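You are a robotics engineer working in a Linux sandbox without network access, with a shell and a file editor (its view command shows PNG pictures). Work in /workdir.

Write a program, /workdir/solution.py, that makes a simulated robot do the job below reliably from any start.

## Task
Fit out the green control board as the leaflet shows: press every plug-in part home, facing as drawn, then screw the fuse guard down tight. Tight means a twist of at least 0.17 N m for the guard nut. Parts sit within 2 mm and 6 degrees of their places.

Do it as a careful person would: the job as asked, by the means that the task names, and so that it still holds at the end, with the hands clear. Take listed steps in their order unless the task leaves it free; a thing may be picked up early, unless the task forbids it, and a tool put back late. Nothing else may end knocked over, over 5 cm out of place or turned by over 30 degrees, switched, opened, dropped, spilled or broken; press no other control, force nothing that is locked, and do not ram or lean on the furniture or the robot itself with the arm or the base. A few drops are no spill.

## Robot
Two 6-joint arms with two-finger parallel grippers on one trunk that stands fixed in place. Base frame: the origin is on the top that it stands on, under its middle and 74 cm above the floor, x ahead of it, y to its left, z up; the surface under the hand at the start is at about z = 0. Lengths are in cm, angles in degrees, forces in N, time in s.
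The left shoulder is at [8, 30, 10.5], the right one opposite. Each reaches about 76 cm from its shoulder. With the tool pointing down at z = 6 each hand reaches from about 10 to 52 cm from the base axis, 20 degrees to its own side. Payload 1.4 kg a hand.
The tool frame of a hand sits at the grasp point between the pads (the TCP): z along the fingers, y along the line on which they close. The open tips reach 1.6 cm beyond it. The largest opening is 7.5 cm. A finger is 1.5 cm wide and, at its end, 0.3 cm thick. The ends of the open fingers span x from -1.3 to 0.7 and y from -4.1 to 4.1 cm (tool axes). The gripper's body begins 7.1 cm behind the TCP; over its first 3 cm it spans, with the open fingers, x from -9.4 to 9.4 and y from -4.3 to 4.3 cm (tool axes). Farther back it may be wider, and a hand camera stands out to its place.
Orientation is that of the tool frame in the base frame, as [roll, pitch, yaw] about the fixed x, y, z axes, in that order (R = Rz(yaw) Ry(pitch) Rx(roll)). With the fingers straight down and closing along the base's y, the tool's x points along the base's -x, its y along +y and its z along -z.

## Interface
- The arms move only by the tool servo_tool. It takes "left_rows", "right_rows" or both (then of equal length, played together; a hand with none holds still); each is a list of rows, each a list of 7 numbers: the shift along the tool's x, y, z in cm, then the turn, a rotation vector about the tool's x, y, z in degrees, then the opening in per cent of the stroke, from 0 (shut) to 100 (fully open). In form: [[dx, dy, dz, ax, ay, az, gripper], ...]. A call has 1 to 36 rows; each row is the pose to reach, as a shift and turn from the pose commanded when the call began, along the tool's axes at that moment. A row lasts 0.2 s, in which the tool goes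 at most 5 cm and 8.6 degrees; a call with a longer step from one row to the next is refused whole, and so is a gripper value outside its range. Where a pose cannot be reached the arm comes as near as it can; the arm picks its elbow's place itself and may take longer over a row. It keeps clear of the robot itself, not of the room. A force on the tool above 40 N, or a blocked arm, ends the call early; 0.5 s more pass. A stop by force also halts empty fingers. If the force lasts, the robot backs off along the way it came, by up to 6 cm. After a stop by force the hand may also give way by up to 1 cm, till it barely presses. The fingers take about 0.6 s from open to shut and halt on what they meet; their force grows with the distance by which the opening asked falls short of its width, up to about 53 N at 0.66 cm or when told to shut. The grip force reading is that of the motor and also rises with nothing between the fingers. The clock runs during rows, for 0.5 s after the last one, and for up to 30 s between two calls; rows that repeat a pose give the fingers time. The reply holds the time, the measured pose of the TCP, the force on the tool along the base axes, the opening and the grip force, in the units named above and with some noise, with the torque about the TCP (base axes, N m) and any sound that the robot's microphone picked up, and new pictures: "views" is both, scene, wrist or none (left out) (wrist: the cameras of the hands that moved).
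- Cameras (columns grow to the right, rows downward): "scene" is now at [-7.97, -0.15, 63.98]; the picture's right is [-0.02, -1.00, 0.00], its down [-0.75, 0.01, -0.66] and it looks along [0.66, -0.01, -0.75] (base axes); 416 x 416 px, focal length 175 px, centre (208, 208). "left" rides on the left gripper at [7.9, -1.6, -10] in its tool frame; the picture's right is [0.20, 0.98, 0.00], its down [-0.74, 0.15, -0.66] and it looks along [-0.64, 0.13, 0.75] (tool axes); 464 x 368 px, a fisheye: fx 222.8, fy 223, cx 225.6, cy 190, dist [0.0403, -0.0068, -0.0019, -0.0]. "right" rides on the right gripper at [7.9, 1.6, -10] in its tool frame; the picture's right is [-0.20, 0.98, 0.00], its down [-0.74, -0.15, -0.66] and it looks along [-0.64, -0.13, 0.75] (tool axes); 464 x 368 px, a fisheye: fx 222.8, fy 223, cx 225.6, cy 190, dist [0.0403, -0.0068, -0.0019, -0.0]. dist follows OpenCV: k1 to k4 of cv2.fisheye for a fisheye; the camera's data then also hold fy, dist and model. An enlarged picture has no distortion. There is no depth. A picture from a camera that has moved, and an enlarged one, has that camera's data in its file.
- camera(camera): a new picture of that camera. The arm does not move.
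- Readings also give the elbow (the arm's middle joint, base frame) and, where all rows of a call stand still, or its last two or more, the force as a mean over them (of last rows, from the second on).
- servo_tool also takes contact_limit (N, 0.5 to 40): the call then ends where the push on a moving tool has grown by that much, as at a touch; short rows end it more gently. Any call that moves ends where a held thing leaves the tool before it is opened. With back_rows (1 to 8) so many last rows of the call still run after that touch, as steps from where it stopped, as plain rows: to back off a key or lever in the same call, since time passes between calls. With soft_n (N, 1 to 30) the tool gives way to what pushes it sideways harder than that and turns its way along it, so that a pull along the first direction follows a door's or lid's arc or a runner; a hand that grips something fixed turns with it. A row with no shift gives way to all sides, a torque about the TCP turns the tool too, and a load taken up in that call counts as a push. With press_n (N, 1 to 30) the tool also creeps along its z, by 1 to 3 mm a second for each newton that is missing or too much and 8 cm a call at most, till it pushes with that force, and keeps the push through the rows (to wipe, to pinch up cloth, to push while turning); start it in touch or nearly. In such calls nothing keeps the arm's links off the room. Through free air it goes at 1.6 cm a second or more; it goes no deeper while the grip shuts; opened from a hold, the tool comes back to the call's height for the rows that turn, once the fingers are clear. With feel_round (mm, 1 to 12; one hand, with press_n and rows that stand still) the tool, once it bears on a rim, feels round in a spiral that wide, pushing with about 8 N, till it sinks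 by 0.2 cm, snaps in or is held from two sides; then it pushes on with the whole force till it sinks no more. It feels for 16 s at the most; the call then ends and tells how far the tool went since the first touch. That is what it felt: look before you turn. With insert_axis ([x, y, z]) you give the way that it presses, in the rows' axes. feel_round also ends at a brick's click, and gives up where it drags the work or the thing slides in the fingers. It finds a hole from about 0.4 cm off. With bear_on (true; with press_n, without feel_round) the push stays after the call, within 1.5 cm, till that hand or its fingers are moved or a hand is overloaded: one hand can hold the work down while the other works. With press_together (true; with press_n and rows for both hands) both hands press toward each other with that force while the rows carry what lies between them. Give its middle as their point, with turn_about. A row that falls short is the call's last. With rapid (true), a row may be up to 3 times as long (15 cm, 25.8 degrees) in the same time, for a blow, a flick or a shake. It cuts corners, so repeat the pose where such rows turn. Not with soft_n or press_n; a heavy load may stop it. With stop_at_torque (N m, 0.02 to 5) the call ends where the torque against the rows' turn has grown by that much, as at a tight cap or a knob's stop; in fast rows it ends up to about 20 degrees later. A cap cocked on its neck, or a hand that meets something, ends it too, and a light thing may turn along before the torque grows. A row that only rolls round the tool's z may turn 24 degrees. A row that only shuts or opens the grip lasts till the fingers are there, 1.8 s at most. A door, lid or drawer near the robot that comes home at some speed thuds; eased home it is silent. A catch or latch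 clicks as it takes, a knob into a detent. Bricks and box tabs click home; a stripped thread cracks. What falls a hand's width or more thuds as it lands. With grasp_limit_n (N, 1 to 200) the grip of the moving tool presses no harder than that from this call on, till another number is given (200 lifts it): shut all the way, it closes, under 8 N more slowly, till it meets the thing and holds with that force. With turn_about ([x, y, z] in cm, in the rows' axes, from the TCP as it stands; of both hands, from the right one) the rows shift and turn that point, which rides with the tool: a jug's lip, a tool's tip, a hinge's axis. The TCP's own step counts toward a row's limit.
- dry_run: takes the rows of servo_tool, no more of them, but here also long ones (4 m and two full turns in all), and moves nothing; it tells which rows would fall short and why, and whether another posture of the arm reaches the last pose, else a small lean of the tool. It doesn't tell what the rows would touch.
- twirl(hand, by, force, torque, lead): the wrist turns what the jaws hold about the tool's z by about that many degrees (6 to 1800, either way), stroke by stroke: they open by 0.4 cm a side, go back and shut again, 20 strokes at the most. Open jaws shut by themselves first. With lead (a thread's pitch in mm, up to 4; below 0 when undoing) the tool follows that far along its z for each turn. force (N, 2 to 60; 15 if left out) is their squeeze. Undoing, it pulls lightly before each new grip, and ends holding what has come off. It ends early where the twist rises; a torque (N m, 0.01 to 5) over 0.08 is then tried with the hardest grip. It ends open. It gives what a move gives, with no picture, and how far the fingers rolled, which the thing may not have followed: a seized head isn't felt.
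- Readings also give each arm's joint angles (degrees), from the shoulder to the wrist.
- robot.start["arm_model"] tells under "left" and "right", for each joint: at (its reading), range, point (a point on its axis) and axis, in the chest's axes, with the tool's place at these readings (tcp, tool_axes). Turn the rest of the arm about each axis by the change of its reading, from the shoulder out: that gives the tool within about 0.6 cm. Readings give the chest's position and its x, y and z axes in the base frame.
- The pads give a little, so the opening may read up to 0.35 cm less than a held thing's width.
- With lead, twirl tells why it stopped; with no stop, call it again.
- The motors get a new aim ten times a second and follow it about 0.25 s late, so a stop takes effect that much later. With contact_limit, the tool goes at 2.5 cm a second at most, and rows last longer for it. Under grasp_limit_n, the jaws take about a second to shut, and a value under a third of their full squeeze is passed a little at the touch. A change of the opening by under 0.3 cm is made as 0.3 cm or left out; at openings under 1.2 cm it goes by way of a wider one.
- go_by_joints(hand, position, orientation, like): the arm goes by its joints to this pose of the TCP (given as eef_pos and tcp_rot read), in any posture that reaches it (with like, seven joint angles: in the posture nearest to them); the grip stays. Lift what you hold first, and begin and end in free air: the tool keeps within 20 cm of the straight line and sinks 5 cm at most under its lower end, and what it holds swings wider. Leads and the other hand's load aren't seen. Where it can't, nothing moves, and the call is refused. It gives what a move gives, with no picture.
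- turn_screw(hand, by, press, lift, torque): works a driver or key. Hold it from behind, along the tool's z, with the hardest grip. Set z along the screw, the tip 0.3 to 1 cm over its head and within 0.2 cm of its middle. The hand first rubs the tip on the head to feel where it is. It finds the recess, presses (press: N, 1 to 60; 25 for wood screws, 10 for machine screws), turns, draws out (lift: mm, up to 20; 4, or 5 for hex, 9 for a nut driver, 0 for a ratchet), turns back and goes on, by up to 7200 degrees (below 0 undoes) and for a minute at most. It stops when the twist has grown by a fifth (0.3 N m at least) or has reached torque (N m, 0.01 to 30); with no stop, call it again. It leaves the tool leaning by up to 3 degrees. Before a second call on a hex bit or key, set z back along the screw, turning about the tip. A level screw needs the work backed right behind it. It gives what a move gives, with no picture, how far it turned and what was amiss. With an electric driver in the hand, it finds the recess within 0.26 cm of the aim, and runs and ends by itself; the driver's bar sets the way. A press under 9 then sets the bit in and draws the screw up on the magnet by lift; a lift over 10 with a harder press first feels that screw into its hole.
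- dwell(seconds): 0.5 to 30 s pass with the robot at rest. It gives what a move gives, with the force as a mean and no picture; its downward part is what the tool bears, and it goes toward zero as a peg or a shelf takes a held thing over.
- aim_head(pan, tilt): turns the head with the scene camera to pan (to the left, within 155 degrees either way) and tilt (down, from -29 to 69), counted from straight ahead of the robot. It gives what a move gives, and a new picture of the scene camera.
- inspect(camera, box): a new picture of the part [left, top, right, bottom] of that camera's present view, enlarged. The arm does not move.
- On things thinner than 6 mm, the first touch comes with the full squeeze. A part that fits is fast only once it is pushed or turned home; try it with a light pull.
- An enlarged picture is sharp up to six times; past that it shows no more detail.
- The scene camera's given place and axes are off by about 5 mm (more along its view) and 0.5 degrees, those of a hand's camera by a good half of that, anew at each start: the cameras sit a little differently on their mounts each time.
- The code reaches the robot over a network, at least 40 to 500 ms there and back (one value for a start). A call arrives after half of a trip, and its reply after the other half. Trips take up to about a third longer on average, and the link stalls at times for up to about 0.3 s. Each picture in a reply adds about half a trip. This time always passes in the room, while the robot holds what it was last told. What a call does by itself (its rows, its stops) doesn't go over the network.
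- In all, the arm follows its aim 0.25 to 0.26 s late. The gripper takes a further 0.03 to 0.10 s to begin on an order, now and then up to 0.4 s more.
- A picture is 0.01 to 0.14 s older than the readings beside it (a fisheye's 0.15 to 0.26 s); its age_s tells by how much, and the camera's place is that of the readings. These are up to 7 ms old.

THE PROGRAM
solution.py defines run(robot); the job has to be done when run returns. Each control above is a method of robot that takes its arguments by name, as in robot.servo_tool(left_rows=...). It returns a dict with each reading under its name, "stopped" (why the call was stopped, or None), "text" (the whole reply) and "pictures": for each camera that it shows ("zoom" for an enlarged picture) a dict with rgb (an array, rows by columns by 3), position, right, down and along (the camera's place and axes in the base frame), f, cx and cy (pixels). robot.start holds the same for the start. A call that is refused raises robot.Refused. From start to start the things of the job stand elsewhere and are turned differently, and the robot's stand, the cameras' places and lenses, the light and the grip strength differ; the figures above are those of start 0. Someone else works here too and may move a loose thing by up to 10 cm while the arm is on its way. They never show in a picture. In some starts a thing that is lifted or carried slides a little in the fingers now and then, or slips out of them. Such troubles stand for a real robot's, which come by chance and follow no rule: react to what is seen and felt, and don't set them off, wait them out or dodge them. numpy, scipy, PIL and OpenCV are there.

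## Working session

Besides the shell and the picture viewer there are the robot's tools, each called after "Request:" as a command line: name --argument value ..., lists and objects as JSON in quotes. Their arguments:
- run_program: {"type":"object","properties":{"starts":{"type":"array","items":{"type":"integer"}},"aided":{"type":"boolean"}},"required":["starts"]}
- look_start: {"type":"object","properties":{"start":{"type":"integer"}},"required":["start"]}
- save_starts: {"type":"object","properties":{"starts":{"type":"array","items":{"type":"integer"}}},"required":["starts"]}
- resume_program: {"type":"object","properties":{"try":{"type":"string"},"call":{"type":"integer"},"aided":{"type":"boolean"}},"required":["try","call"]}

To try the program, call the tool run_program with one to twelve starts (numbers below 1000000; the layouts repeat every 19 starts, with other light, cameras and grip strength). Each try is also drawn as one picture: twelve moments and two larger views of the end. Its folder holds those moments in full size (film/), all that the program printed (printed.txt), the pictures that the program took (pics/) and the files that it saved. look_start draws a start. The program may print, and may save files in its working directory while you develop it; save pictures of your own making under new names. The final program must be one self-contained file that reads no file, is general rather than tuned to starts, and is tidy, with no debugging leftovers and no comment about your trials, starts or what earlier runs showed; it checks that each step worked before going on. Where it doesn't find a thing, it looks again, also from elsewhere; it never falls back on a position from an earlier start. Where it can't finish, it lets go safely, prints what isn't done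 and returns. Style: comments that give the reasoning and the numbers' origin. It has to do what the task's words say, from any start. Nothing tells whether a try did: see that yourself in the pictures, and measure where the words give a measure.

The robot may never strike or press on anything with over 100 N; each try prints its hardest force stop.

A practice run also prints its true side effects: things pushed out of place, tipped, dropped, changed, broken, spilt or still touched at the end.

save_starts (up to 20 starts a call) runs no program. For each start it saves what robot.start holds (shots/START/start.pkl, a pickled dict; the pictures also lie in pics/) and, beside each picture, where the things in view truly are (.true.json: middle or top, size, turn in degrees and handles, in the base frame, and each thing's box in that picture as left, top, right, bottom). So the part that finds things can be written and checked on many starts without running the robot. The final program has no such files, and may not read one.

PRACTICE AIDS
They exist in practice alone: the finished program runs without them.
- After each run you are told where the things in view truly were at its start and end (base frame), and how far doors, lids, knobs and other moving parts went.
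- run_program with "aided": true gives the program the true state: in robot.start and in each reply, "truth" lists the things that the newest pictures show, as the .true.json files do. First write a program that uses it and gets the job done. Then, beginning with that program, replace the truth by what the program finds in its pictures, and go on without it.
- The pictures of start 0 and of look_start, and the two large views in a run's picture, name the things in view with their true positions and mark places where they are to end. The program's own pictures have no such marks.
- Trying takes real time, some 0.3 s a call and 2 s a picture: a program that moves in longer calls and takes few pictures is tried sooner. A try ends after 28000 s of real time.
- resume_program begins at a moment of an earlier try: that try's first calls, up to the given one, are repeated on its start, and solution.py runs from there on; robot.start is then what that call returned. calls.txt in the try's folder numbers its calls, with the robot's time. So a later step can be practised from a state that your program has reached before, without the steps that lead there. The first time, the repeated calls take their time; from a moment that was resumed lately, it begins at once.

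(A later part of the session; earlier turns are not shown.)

View /workdir/tmp/a.png

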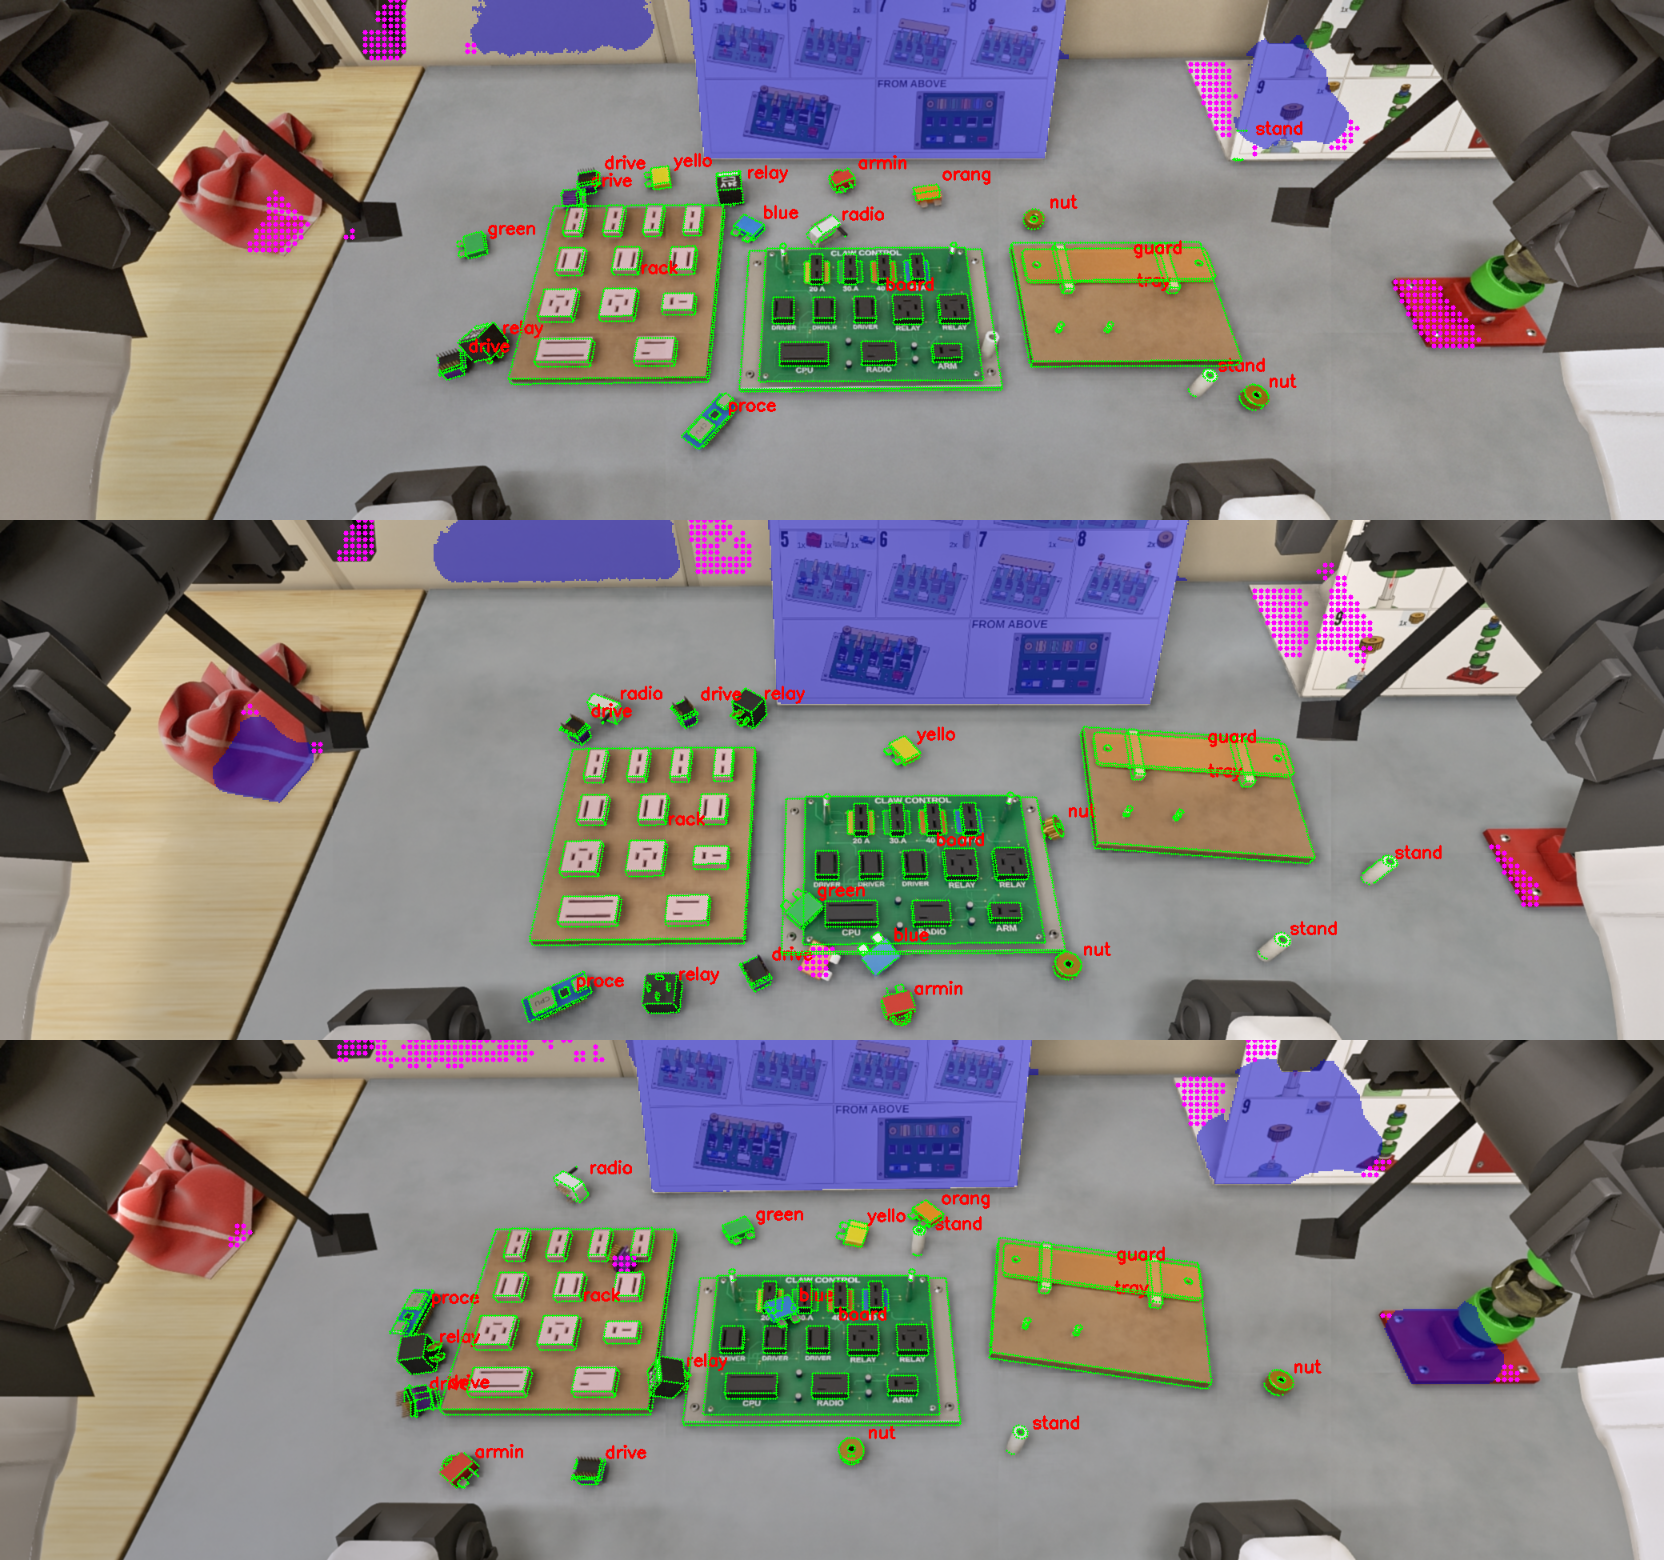

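```bash
cd /workdir; wc src/*.py; ls dev tmp | head -120
```

```text
   194    981   8304 src/a_geometry.py
    71    555   3810 src/b_colours.py
   100    862   6363 src/c_models.py
   367   2691  21578 src/d_vision.py
    67    436   3195 src/e_arms.py
   259   1688  14370 src/f_table.py
    93    640   4735 src/g_room.py
   237   1352  11198 src/h_motion.py
   222   1520  11487 src/i_plan.py
    69    442   3840 src/j_calibration.py
   283   1652  15112 src/k_cell.py
   204   1004  10045 src/l_job.py
  2166  13823 114037 total
dev:
__pycache__
adjust.py
base.py
build.py
c1.py
c2.py
c3.py
c4.py
c5.py
c6.py
c7.py
c8.py
col.py
ed.py
eng.py
f1.py
f2.py
f3.py
f4.py
f5.py
f6.py
f7.py
f8.py
g1.py
hooks.py
j1.py
j2.py
k1.py
models0.py
par.sh
rig0.py
s1.py
s1b.py
s2.py
s3.py
s4.py
show.py
showlog.py
sv.py
t1.py
t10.py
t2.py
t3.py
t4.py
t5.py
t6.py
t7.py
t8.py
t9.py
tr.py
v1.py
v2.py
v3.py
v4.py

tmp:
CAL.pkl
PF1.pkl
PF2.pkl
PP.pkl
a.png
b.png
boardfit.pkl
boardviews.pkl
c0.png
c4_0.pkl
c4_0.png
c4_12.png
c4_2.png
c4_5.pkl
c4_5.png
cal.pkl
fing.pkl
o1.txt
o2.txt
partviews.pkl
sv0.pkl
sv0.png
sv1.pkl
sv1.png
sv10.pkl
sv10.png
sv11.pkl
sv11.png
sv12.pkl
sv12.png
sv13.pkl
sv13.png
sv14.pkl
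sv14.png
sv15.pkl
sv15.png
sv16.pkl
sv16.png
sv17.pkl
sv17.png
sv18.pkl
sv18.png
sv2.pkl
sv2.png
sv3.pkl
sv3.png
sv4.pkl
sv4.png
sv5.pkl
sv5.png
sv6.pkl
sv6.png
sv7.pkl
sv7.png
sv8.pkl
sv8.png
sv9.pkl
sv9.png
x1.py
x2.py
x3.py
x4.py
```

```bash
cd /workdir; cat src/h_motion.py
```

```text
# ----------------------------------------------------------------------------------------------
# Moving an arm
# ----------------------------------------------------------------------------------------------

# Friction lets each joint trail its aim by about this many degrees, and its gears have some play.
BAND = np.array([0.45, 1.3, 1.1, 1.4, 1.0, 1.0])
PLAY = np.array([0.17, 0.09, 0.06, 0.15, 0.18, 0.35])
# Raised and folded back, out of the head's view of the table and of the other arm's way.
AWAY = np.array([0.0, -40, 85, 10, 0, 0])
# Everything of the job is lower than this, so a hand that stays above it knocks nothing over.
CEILING = 7.5


class Trouble(Exception):
    """A step didn't go as meant. The job then looks again and tries anew."""


def eased(count):
    shares = np.arange(1, count + 1) / count
    return 0.5 * shares + 0.25 * (1 - np.cos(np.pi * shares))


class Link:
    """The robot, with the last readings that it gave."""

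    def __init__(self, robot):
        self.robot, self.reply = robot, robot.start

    def call(self, name, **arguments):
        try:
            reply = getattr(self.robot, name)(**arguments)
        except self.robot.Refused as refusal:
            raise Trouble(f"{name} was refused: {refusal}") from refusal
        if "left_eef_pos" in reply:
            self.reply = reply
        return reply

    def enlarge(self, camera, frame):
        return self.call("inspect", camera=camera, box=[float(edge) for edge in frame])["pictures"]["zoom"]


class Arm:
    """Joint angles come in three kinds: aim (as commanded), read (as the motors tell) and joints (as they are)."""

    def __init__(self, link, name):
        self.link, self.name, self.lens = link, name, link.reply["pictures"][name]
        self.given_mount = inverse(read_pose(link.reply, name)) @ camera_pose(self.lens)
        self.base, self.mount, self.offsets, self.gear_play = BASES[name], self.given_mount, np.zeros(6), PLAY
        self.home, self.grey = self.read, mat_colour(self.lens["rgb"])
        self.aim, self.aim_known, self.opening = self.read, False, STROKE
        self.other, self.held, self.grasp = None, None, None

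    def tool_at(self, joints):
        return tool_at(self.base, joints)

    def joints_for(self, tool):
        return joints_for(self.base, tool)

    @property
    def read(self):
        return joints_for(BASES[self.name], read_pose(self.link.reply, self.name))

    @property
    def pull(self):
        """From -1 to 1 for each joint: to which side of its play the motor has drawn it."""
        return np.clip((self.aim - self.read) / (0.85 * BAND), -1, 1)

    @property
    def joints(self):
        return self.read + self.offsets - self.gear_play * self.pull

    @property
    def tool(self):
        return self.tool_at(self.joints)

    @property
    def camera(self):
        return self.tool @ self.mount

    @property
    def width(self):
        return self.link.reply[self.name + "_gripper_width"]

    @property
    def force(self):
        return np.array(self.link.reply[self.name + "_wrist_force"])

    @property
    def fingers(self):
        return fingers(round(self.width * 20) / 20), self.tool

    @property
    def load(self):
        """The pose of what it holds."""
        return self.tool @ inverse(self.grasp.frame)

    def bulk(self, joints=None):
        load = carry(inverse(self.grasp.frame), skin(self.held.shape, 1.5)) if self.held else np.zeros((0, 3))
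        return Bulk(self.base, self.joints if joints is None else joints, max(self.width, self.opening), load)

    def look(self, point, half):
        """An enlarged view of what lies within half (cm) of a point."""
        lens, (x, y, z) = self.lens, carry(inverse(self.camera), point)
        off = np.arctan2(np.hypot(x, y), z)
        radius = lens["f"] * off * np.polyval([*lens["dist"][::-1], 1], off ** 2)
        size = np.array(lens["rgb"].shape[1::-1])
        # Past six times, an enlarged picture shows no more.
        half = np.clip(lens["f"] * np.arctan(half / norm([x, y, z])), size[0] / 12, 0.4 * size[1])
        middle = np.clip([lens["cx"], lens["cy"]] + radius * unit([x, y]), half + 1, size - half - 1)
        return View(self.link.enlarge(self.name, [*middle - half, *middle + half]), self.camera, self.grey)

    def check(self, reply):
        """After a stop or a row that fell short, the robot aims at about where the arm has got to."""
        amiss = reply["stopped"] or next((key for key in reply if "out of reach" in key), None)
        if amiss:
            self.aim, self.aim_known = self.read, False
            raise Trouble(f"the {self.name} arm stopped: {amiss}")

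    def play(self, path, **options):
        """Aim at these joint angles, one row for each."""
        path = np.array(path)
        if np.isnan(path).any():
            raise Trouble(f"the {self.name} arm can't reach that far")
        steps = inverse(self.tool_at(self.aim)) @ self.tool_at(path)
        rows = np.c_[steps[:, :3, 3], spin_of(steps), np.full(len(path), 100 * self.opening / STROKE)]
        reply = self.link.call("servo_tool", **{self.name + "_rows": rows.round(4).tolist()}, **options)
        self.aim = path[-1]
        self.check(reply)

    def grip(self, opening):
        self.opening = float(np.clip(opening, 0, STROKE))
        self.play([self.aim])

    def find_aim(self):
        """Rows count from the robot's own aim, so when that is in doubt, give it a new one outright."""
        aim, tool = self.read, read_pose(self.link.reply, self.name)
        with warnings.catch_warnings():
            warnings.simplefilter("ignore")  # of gimbal lock, which does no harm here
            angles = Rotation.from_matrix(tool[:3, :3]).as_euler("xyz", degrees=True)
        reply = self.link.call("go_by_joints", hand=self.name, position=tool[:3, 3].tolist(), orientation=angles.tolist())
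        self.aim, self.aim_known = aim, True
        self.check(reply)

    def rows_to(self, aim, pace, least=1):
        """The fewest eased rows to an aim, with each at most pace times as long as a plain row may be."""
        for count in range(least, 36):
            path = self.aim + np.outer([0, *eased(count)], aim - self.aim)
            tools = self.tool_at(path)
            far, turned = gap(tools[:-1], tools[1:])
            if max(far.max() / 5, turned.max() / 8.6) < pace:
                break
        return list(path[1:])

    def glide(self, joints):
        """Go briskly and straight in joint space. One call may not turn the tool by half a turn."""
        start, end = self.aim, joints - self.offsets
        tools = self.tool_at(np.linspace(start, end, 20))
        parts = int(gap(tools[:-1], tools[1:])[1].sum() / 170) + 1
        for aim in np.linspace(start, end, parts + 1)[1:]:
            self.play(self.rows_to(aim, 2.3, 2) + [aim], rapid=True)

    def route(self, goal, terrain, other):
        """Joint angles to go through, with 2.2 cm of room save near the ends; None if none are found."""
        start = self.joints
        ends = self.bulk(np.array([start, goal]))
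        at_ends, lowest = ends.room(terrain, other), ends.points[..., 2].min(1)

        def clear(a, b):
            bulk = self.bulk(np.linspace(a, b, int(np.abs(b - a) @ [1, 1, 0.8, 0.5, 0.4, 0.2] / 3) + 3))
            far = norm(bulk.tool[:, None, :3, 3] - ends.tool[:, :3, 3])
            high = bulk.points[..., 2].min(1) >= np.minimum((lowest - 0.3 + 0.4 * far).min(1), CEILING)
            return high.all() and (bulk.room(terrain, other) >= np.minimum((at_ends - 0.3 + 0.15 * far).min(1), 2.2)).all()

        def raised(joints, by):
            return np.clip(joints - [0, by, 0, 0, 0, 0], LIMITS[0] + 4, LIMITS[1] - 4)

        if clear(start, goal):
            return [goal]
        # Ways grow from both ends, first as a person would lift or back off and then by chance, till two meet.
        outs, ins = [[start]], [[goal]]
        for n in range(240):
            ways, far_ways = (outs, ins) if n % 2 else (ins, outs)
            way = ways[0 if n < 6 else CHANCE.integers(len(ways))]
            via = [raised(way[-1], 12), self.joints_for(self.tool_at(way[-1]) @ shift(z=-6)), raised(way[-1], 28), AWAY,
                   *raised(way[-1] + CHANCE.normal(size=(4, 6)) * [25, 15, 20, 25, 20, 20], 10)][n // 2 % 8]
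            if leeway(via) > 2 and clear(way[-1], via):
                ways.append([*way, via])
                for far_way in sorted(far_ways, key=lambda w: 20 * len(w) + np.abs(w[-1] - via).max())[:4]:
                    if clear(via, far_way[-1]):
                        whole = [*way, via, *far_way[::-1]][::1 if n % 2 else -1]
                        for i in range(len(whole) - 2, 0, -1):
                            if len(whole) > 3 and clear(whole[i - 1], whole[i + 1]):
                                del whole[i]
                        return whole[1:]
        return None

    def settle(self, tool, onward, within):
        """Come to a pose, within so many cm, with each joint's friction taken up the way that it goes on.

        A joint that is nudged sticks and then jumps, but after the same run-up it stops at the same
        place. So it takes the run-up again, with the aim trimmed by what it missed.
        """
        goal = self.joints_for(tool)
        way = np.where(self.joints_for(onward) < goal, -1, 1)
        aim = goal - self.offsets + way * (0.9 * BAND + self.gear_play)
        for _ in range(4):
            back = aim - 2.6 * way * BAND
            self.play(self.rows_to(back, 0.5, 2) + [back + share * (aim - back) for share in eased(4)] + [aim])
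            miss = carry(inverse(self.tool), carry(tool, [TIP * Z])[0]) - TIP * Z
            trace("settle", self.name, miss, gap(self.tool, tool)[1])
            # A miss along the way on does no harm.
            ahead = unit(carry(inverse(tool), onward[:3, 3]))
            if norm(miss - 0.7 * (miss @ ahead) * ahead) < within and gap(self.tool, tool)[1] < 12 * within:
                break
            aim = aim + 0.9 * (goal - self.joints)

    def slide(self, tool, step=0.7):
        """Go straight to a pose, by about step (cm) a row. Joints that reverse have their friction taken up first."""
        start, lag = self.tool, self.aim - self.read
        far, turned = gap(start, tool)
        path = self.joints_for(between(start, tool, eased(min(int(max(far / step, turned / 4)) + 2, 30))))
        move = path[-1] - self.joints
        reverse = (np.sign(move) * lag < 0.4 * BAND) & (np.abs(move) > 0.12)
        trims = np.where(reverse, np.sign(move) * (0.9 * BAND + self.gear_play) - self.offsets, self.aim - self.joints)
        first = self.rows_to(self.joints + trims, 0.9) if reverse.any() else []
        self.play([*first, *path + trims, path[-1] + trims])

    def lean(self, by):
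        """Move the aim by a vector. Against something firm, the soft arm then pushes that way, by 4 to 8 N a cm."""
        tool = self.tool_at(self.aim)
        self.play(self.joints_for(between(tool, shift(*by) @ tool, [*eased(int(norm(by) / 0.6) + 2), 1])))

    def relax(self):
        """Stop pushing, and stay."""
        self.play(self.rows_to(self.read, 0.25, 2))
```

```bash
cd /workdir; cat src/k_cell.py
```

```text
# ----------------------------------------------------------------------------------------------
# The work place: both arms, and what is known of the things in it
# ----------------------------------------------------------------------------------------------

class Cell:
    def __init__(self, robot):
        self.link = Link(robot)
        self.arms = left, right = [Arm(self.link, name) for name in BASES]
        left.other, right.other = right, left
        self.board, self.things = None, []
        self.ground, self.clutter = Terrain(FOOTING), []
        self.head_error, self.barred = np.eye(4), []

    def holder(self, thing):
        return next((arm for arm in self.arms if arm.held is thing), None)

    def lying(self):
        return [thing for thing in self.things if not self.holder(thing)]

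    def models(self, *without):
        return [thing.model for thing in self.lying() if thing not in without]

    def terrain(self, *without, clutter=True):
        return Terrain(self.models(*without) + self.clutter * clutter, self.ground)

    # ------------------------------------------------------------------ going about

    def travel(self, arm, joints, terrain=None):
        """Go to some joint angles. The other arm gets out of the way first, unless it holds something."""
        terrain, other = terrain or self.terrain(), arm.other
        if not other.held and np.abs(other.joints - AWAY)[1:].max() > 6:
            self.go(other, AWAY, terrain)
        self.go(arm, joints, terrain)

    def go(self, arm, joints, terrain):
        way = arm.route(joints, terrain, arm.other.bulk()) if leeway(joints) > 0 else None
        if way is None:
            raise Trouble(f"the {arm.name} arm has no free way")
        trace("go", arm.name, len(way), joints)
        for step in way:
            if not arm.aim_known and arm.bulk().points[:, 2].min() > CEILING:
                arm.find_aim()
            arm.glide(step)
        # Friction alone doesn't keep a joint this far from its aim.
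        if (np.abs(arm.aim - arm.read) > 2.5 * BAND + 0.5).any():
            trace("astray", arm.name, arm.aim - arm.read)
            arm.aim_known = False

    def park(self, pan=0):
        terrain = self.terrain()
        for arm in self.arms:
            joints = AWAY + [pan * np.sign(arm.base[1]), 0, 0, 0, 0, 0]
            if np.abs(arm.joints - joints).max() > 6:
                self.go(arm, joints, terrain)

    def look_from(self, arm, joints, costs, terrain, low=CEILING - 1):
        """Go to the cheapest of these postures that has room."""
        order = np.argsort(costs)[:150]
        for few in np.split(order, range(10, len(order), 10)) if len(order) else []:
            bulk = arm.bulk(joints[few])
            roomy = few[(bulk.room(terrain) > 2) & (bulk.points[..., 2].min(1) > low)]
            if len(roomy):
                return self.travel(arm, joints[roomy[0]], terrain)
        raise Trouble(f"the {arm.name} hand has nowhere to look from")

    # ------------------------------------------------------------------ seeing from the head

    def overview(self):
        """The table as the head sees it, enlarged five times, from the arms' feet to the far edge."""
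        side = self.link.robot.start["pictures"]["scene"]["rgb"].shape[0] // 5
        tiles = [self.link.enlarge("scene", (u, v, u + side, v + side))
                 for v in (128, 128 + side) for u in range(0, 5 * side, side)]
        trace_keep("tiles", tiles)
        return panorama(tiles, 5, self.head_error)

    def strangeness(self, view):
        balls = []
        for arm in self.arms:
            bulk = arm.bulk()
            balls += [*zip(bulk.balls, RADII + 0.3), *((point, 1.8) for point in bulk.points)]
        strangeness = Strangeness(view, FOOTING + [thing.model for thing in self.lying()], balls)
        self.ground = Terrain(FOOTING, strangeness.keep_out)
        return strangeness

    def begin(self):
        """Raise the arms, find the board, and learn the arms' errors from it."""
        for arm in self.arms:
            arm.find_aim()
            arm.glide(arm.joints - [0, 20, 0, 0, 0, 0])
            arm.glide(AWAY)
        for pan in (0, 25, -25):
            self.link.call("aim_head", pan=pan, tilt=58)
            view = self.overview()
            fit = find_fixture(view, "board", FOOTING)
            trace_fit("board", fit)
            if fit.support > 0.5:
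                break
        else:
            raise Trouble("the board is nowhere to be seen")
        self.board = Thing("board", laid_flat(view, fit.frame))
        self.things = [self.board]
        self.things += [Thing(name, laid_flat(view, find_fixture(view, name, FOOTING + self.models()).frame))
                        for name in ("rack", "tray")]
        self.strangeness(view)
        calibration = Calibration(self.arms, self.board)
        for arm in self.arms:
            self.calibrate(arm, calibration)

    def calibrate(self, arm, calibration):
        board, terrain, been, greys = self.board, self.terrain(), [], []
        for opening in (7, 1.5, 3, 7, 2, 4, 7):
            joints, rays = lookouts(arm, board.middle, 29, 50)
            # Each posture should differ from the earlier ones in as many joints as may be.
            novelty = np.min([np.sqrt(np.abs(joints - j) @ np.diag([2, 1, 1, 1, 1.5, 0.5])).sum(1) for j in been]
                             or [30 * -rays[:, 2]], 0)
            arm.opening = opening
            # Till the errors are known, the hand may be 4 cm from where it is read.
            self.look_from(arm, joints, -novelty, terrain, CEILING + 4)
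            been.append(arm.joints)
            view = arm.look(board.middle, 17)
            pixels = grid(40, view.size[0] / 40).reshape(-1, 2) + view.size / 2
            bare = view.cast(pixels, self.models() + [arm.fingers])[1] < 0
            bare &= self.ground.over(view.on_level(pixels), 0.1) > -0.1
            if bare.sum() > 100:
                greys.append(mat_colour(sample(view.rgb, pixels[bare]) * arm.grey))
                arm.grey = np.median(greys, 0)
                view = View(view.picture, view.camera, arm.grey)
            yaw = np.degrees(np.arctan2(board.frame[1, 0], board.frame[0, 0]))
            guess = find_flat(view, board.shape, FLAT_SIGNS["board"], [arm.fingers], board.middle[:2], (6, 6),
                              yaw + np.arange(-9, 10, 3))
            fit = Fit([view], board.shape, guess, [arm.fingers], 1.5, (2, 2, 2, 5, 5, 5))
            fit = Fit([view], board.shape, fit.frame, [arm.fingers], 0.6, (2, 2, 2, 5, 5, 5))
            trace_fit("calibration", fit)
            if fit.support > 0.45:
                calibration.add(arm, fit)
            if opening < 5:
                fit = Fit([arm.look(carry(arm.tool, -Z), 4.5)], *arm.fingers, reach=0.6, spread=(0.4,) * 3 + (0.6,) * 3,
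                          pivot=arm.tool[:3, 3])
                trace_fit("fingers", fit)
                if fit.support > 0.3:
                    calibration.add(arm, fit)
            calibration.solve()
        if calibration.count(arm) < 3:
            raise Trouble(f"the {arm.name} hand's camera doesn't find the board")

    def survey(self, wanted, pan=0):
        """Find the loose things anew, from the head. wanted: the parts that should be lying about."""
        self.park(pan)
        self.link.call("aim_head", pan=0, tilt=58)
        view = self.overview()
        self.things = [self.board] + [t for t in self.things if t.name in PARTS and (not t.loose or self.holder(t))]
        # The board doesn't move, so where it seems to, the head's camera is off.
        fit = Fit([view], *self.board.model, self.models(self.board), 1.5, (0.6,) * 6, pivot=view.eye)
        trace_fit("head", fit)
        error = self.board.frame @ inverse(fit.frame)
        self.head_error, view.camera = error @ self.head_error, error @ view.camera
        for name in ("rack", "tray"):
            fit = find_fixture(view, name, FOOTING + self.models())
            trace(name, fit.support, fit.frame[:3, 3])
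            if fit.support > 0.3:
                self.things.append(Thing(name, laid_flat(view, fit.frame)))
        if "guard" in wanted:
            fit = find_guard(view, self.models(), Terrain(self.models()))
            if fit and fit.support > 0.4:
                self.things.append(Thing("guard", fit.frame))
        strangeness = self.strangeness(view)
        self.things += strangeness.parts([name for name in wanted if name != "guard"], self.barred)
        self.clutter = [(LUMP, shift(x, y)) for x, y, _ in strangeness.clutter()]
        trace_view("survey", view, self.models() + self.clutter)
        trace("survey", *[f"{t.name} {t.middle.round(1)}" for t in self.things])

    # ------------------------------------------------------------------ seeing from a hand

    def around(self, point, *without):
        return [thing.model for thing in self.lying()
                if thing not in without and norm(thing.middle - point) < thing.shape.reach + 12]

    def examine(self, thing, arm):
        """Look at a part from two sides and learn its pose, and that of whatever may be in the fingers' way."""
        terrain, views, guard = self.terrain(), [], thing.name == "guard"
        for _ in range(2):
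            joints, rays = lookouts(arm, thing.middle, 25 if guard else 20, 50)
            costs = np.abs(joints - arm.joints).max(1) / 70 + 3 * (1 + rays[:, 2])
            if views:
                apart = np.degrees(np.arccos(rays @ unit(thing.middle - views[0].eye)))
                costs += np.abs(apart - 38) / 6
            self.look_from(arm, joints, costs, terrain)
            views.append(arm.look(thing.middle, thing.shape.reach + 3.5))
        near = [t for t in self.lying() if t is not thing and t is not self.board and t.name not in FIXTURES and t.loose
                and norm(t.middle - thing.middle) < min(thing.shape.reach, 3) + t.shape.reach + 3]
        others = self.around(thing.middle, thing, *near)
        if guard:
            fit = Fit(views, *thing.model, others, 1.2, (1, 1, 0.5, 2, 2, 4), slack=0.1)
        else:
            fit = recognise(views, thing.shape, thing.middle, 1.6, others, [thing.frame], slack=0.12)
        trace_fit("examine " + thing.name, fit)
        if fit.support < 0.42 or fit.merit < 1:
            self.barred.append((thing.name, thing.middle))
            raise Trouble(f"there is no {thing.name} where the head saw one")
        for view, seen in zip(views, fit.frames):
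            view.camera = fit.frame @ inverse(seen) @ view.camera
        thing.place(fit.frame)
        for fixture in self.things:
            if fixture.name in ("rack", "tray") and fixture.distance(thing.middle) < 4:
                fit = Fit(views, *fixture.model, self.around(thing.middle, fixture), 0.7, (0.4, 0.4, 0.2, 0.2, 0.2, 0.7),
                          pivot=thing.middle)
                trace_fit(fixture.name, fit)
                fixture.frame = shift(z=-fit.pivot[2] + carry(inverse(fit.frame), fit.pivot)[2]) @ fit.frame
        for neighbour in near:
            if neighbour.name != "guard" and all(v.inside(v.project(neighbour.middle), 10) for v in views):
                fit = recognise(views, neighbour.shape, neighbour.middle, 1.0, self.around(thing.middle, neighbour),
                                [neighbour.frame], count=5)
                trace_fit("neighbour " + neighbour.name, fit)
                if fit.support > 0.4:
                    neighbour.frame = fit.frame
                    self.rest(neighbour)
        self.follow(thing, views, thing.frame, self.around(thing.middle, thing), (0.2,) * 3 + (4,) * 3)
        self.rest(thing)
        thing.sharp = True

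    def rest(self, thing):
        """A part neither floats nor sinks in, which is surer than the height that the pictures give."""
        firm = Terrain([t.model for t in self.lying() if t is not thing and not t.loose])
        points = carry(thing.frame, skin(thing.shape))
        sunk, afloat = -firm.over(points, -0.3).min(), firm.over(points, 0.2).min()
        trace("rest", thing.name, sunk, afloat)
        thing.frame = shift(z=sunk if 0 < sunk < 0.7 else -afloat if 0 < afloat < 0.6 else 0) @ thing.frame

    def follow(self, thing, views, guess, others, spread, axes=None):
        """Fit a part near a guess. Tells whether it was found there, facing as thought.

        Some parts differ only in a stripe or a pin when turned, so what each view says of that adds up.
        """
        fits = {a: Fit(views, thing.shape, guess @ turn(a * Z), others, 0.7, spread, axes) for a in thing.facings}
        for a, fit in fits.items():
            thing.facings[a] += fit.merit
        best = max(thing.facings, key=thing.facings.get)
        fit = fits[best]
        trace("facings", thing.name, *thing.facings.values())
        thing.facings = {(a - best) % 360: merit for a, merit in thing.facings.items()}
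        thing.frame = fit.frame
        if fit.support < 0.55 and thing.name != "guard":
            again = recognise(views, thing.shape, thing.middle, 1.2, others, [fit.frame], depth=0.3)
            trace("again", fit.support, fit.merit, again.support, again.merit)
            if again.merit > fit.merit + 1.2 and again.support > fit.support + 0.1:
                fit = again
                thing.place(fit.frame)
        trace_fit("follow " + thing.name, fit)
        if fit.support < 0.33:
            raise Trouble(f"the {thing.name} isn't where it should be")
        return norm(thing.middle - carry(guess, thing.shape.middle)) < 0.8 and thing.shape.differ(guess, thing.frame) < 14

    def look_in_hand(self, arm):
        """Measure how a hand holds its part. The pads keep it centred and square between them."""
        thing, tool = arm.held, arm.tool
        if arm.width < arm.grasp.width - 0.55:
            arm.held = None
            raise Trouble(f"the {thing.name} has slipped out")
        views = [arm.look(carry(arm.load, point), half) for point, half in close_ups(thing)]
        others = self.around(tool[:3, 3]) + [a.fingers for a in self.arms]
        same = self.follow(thing, views, arm.load, others, (0.2, 0.1, 0.2, 3, 5, 3), tool[:3, :3])
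        trace("in hand", (thing.middle - carry(arm.load, thing.shape.middle)) @ tool[:3, :3], spin_of(thing.frame @ inverse(arm.load)) @ tool[:3, :3])
        change = inverse(thing.frame) @ arm.load
        arm.grasp = replace(arm.grasp, frame=inverse(thing.frame) @ tool, centre=carry(change, arm.grasp.centre))
        return same


LUMP = Shape([box("print", (1, 1), (0, 3))])


def close_ups(thing):
    """Where to look at a part, and how widely. Of the guard it is the ends that count."""
    if thing.name == "guard":
        return [(np.array([x, 0, 0.4]), 3.5) for x, _ in STUDS]
    return [(thing.shape.middle, thing.shape.reach + 0.8)]


def laid_flat(view, frame):
    """The pose that looks the same in a far view and lies on the table."""
    yaw = np.degrees(np.arctan2(frame[1, 0], frame[0, 0]))
    return pose(spin(yaw * Z), view.on_level(view.project(frame[:3, 3])))
```

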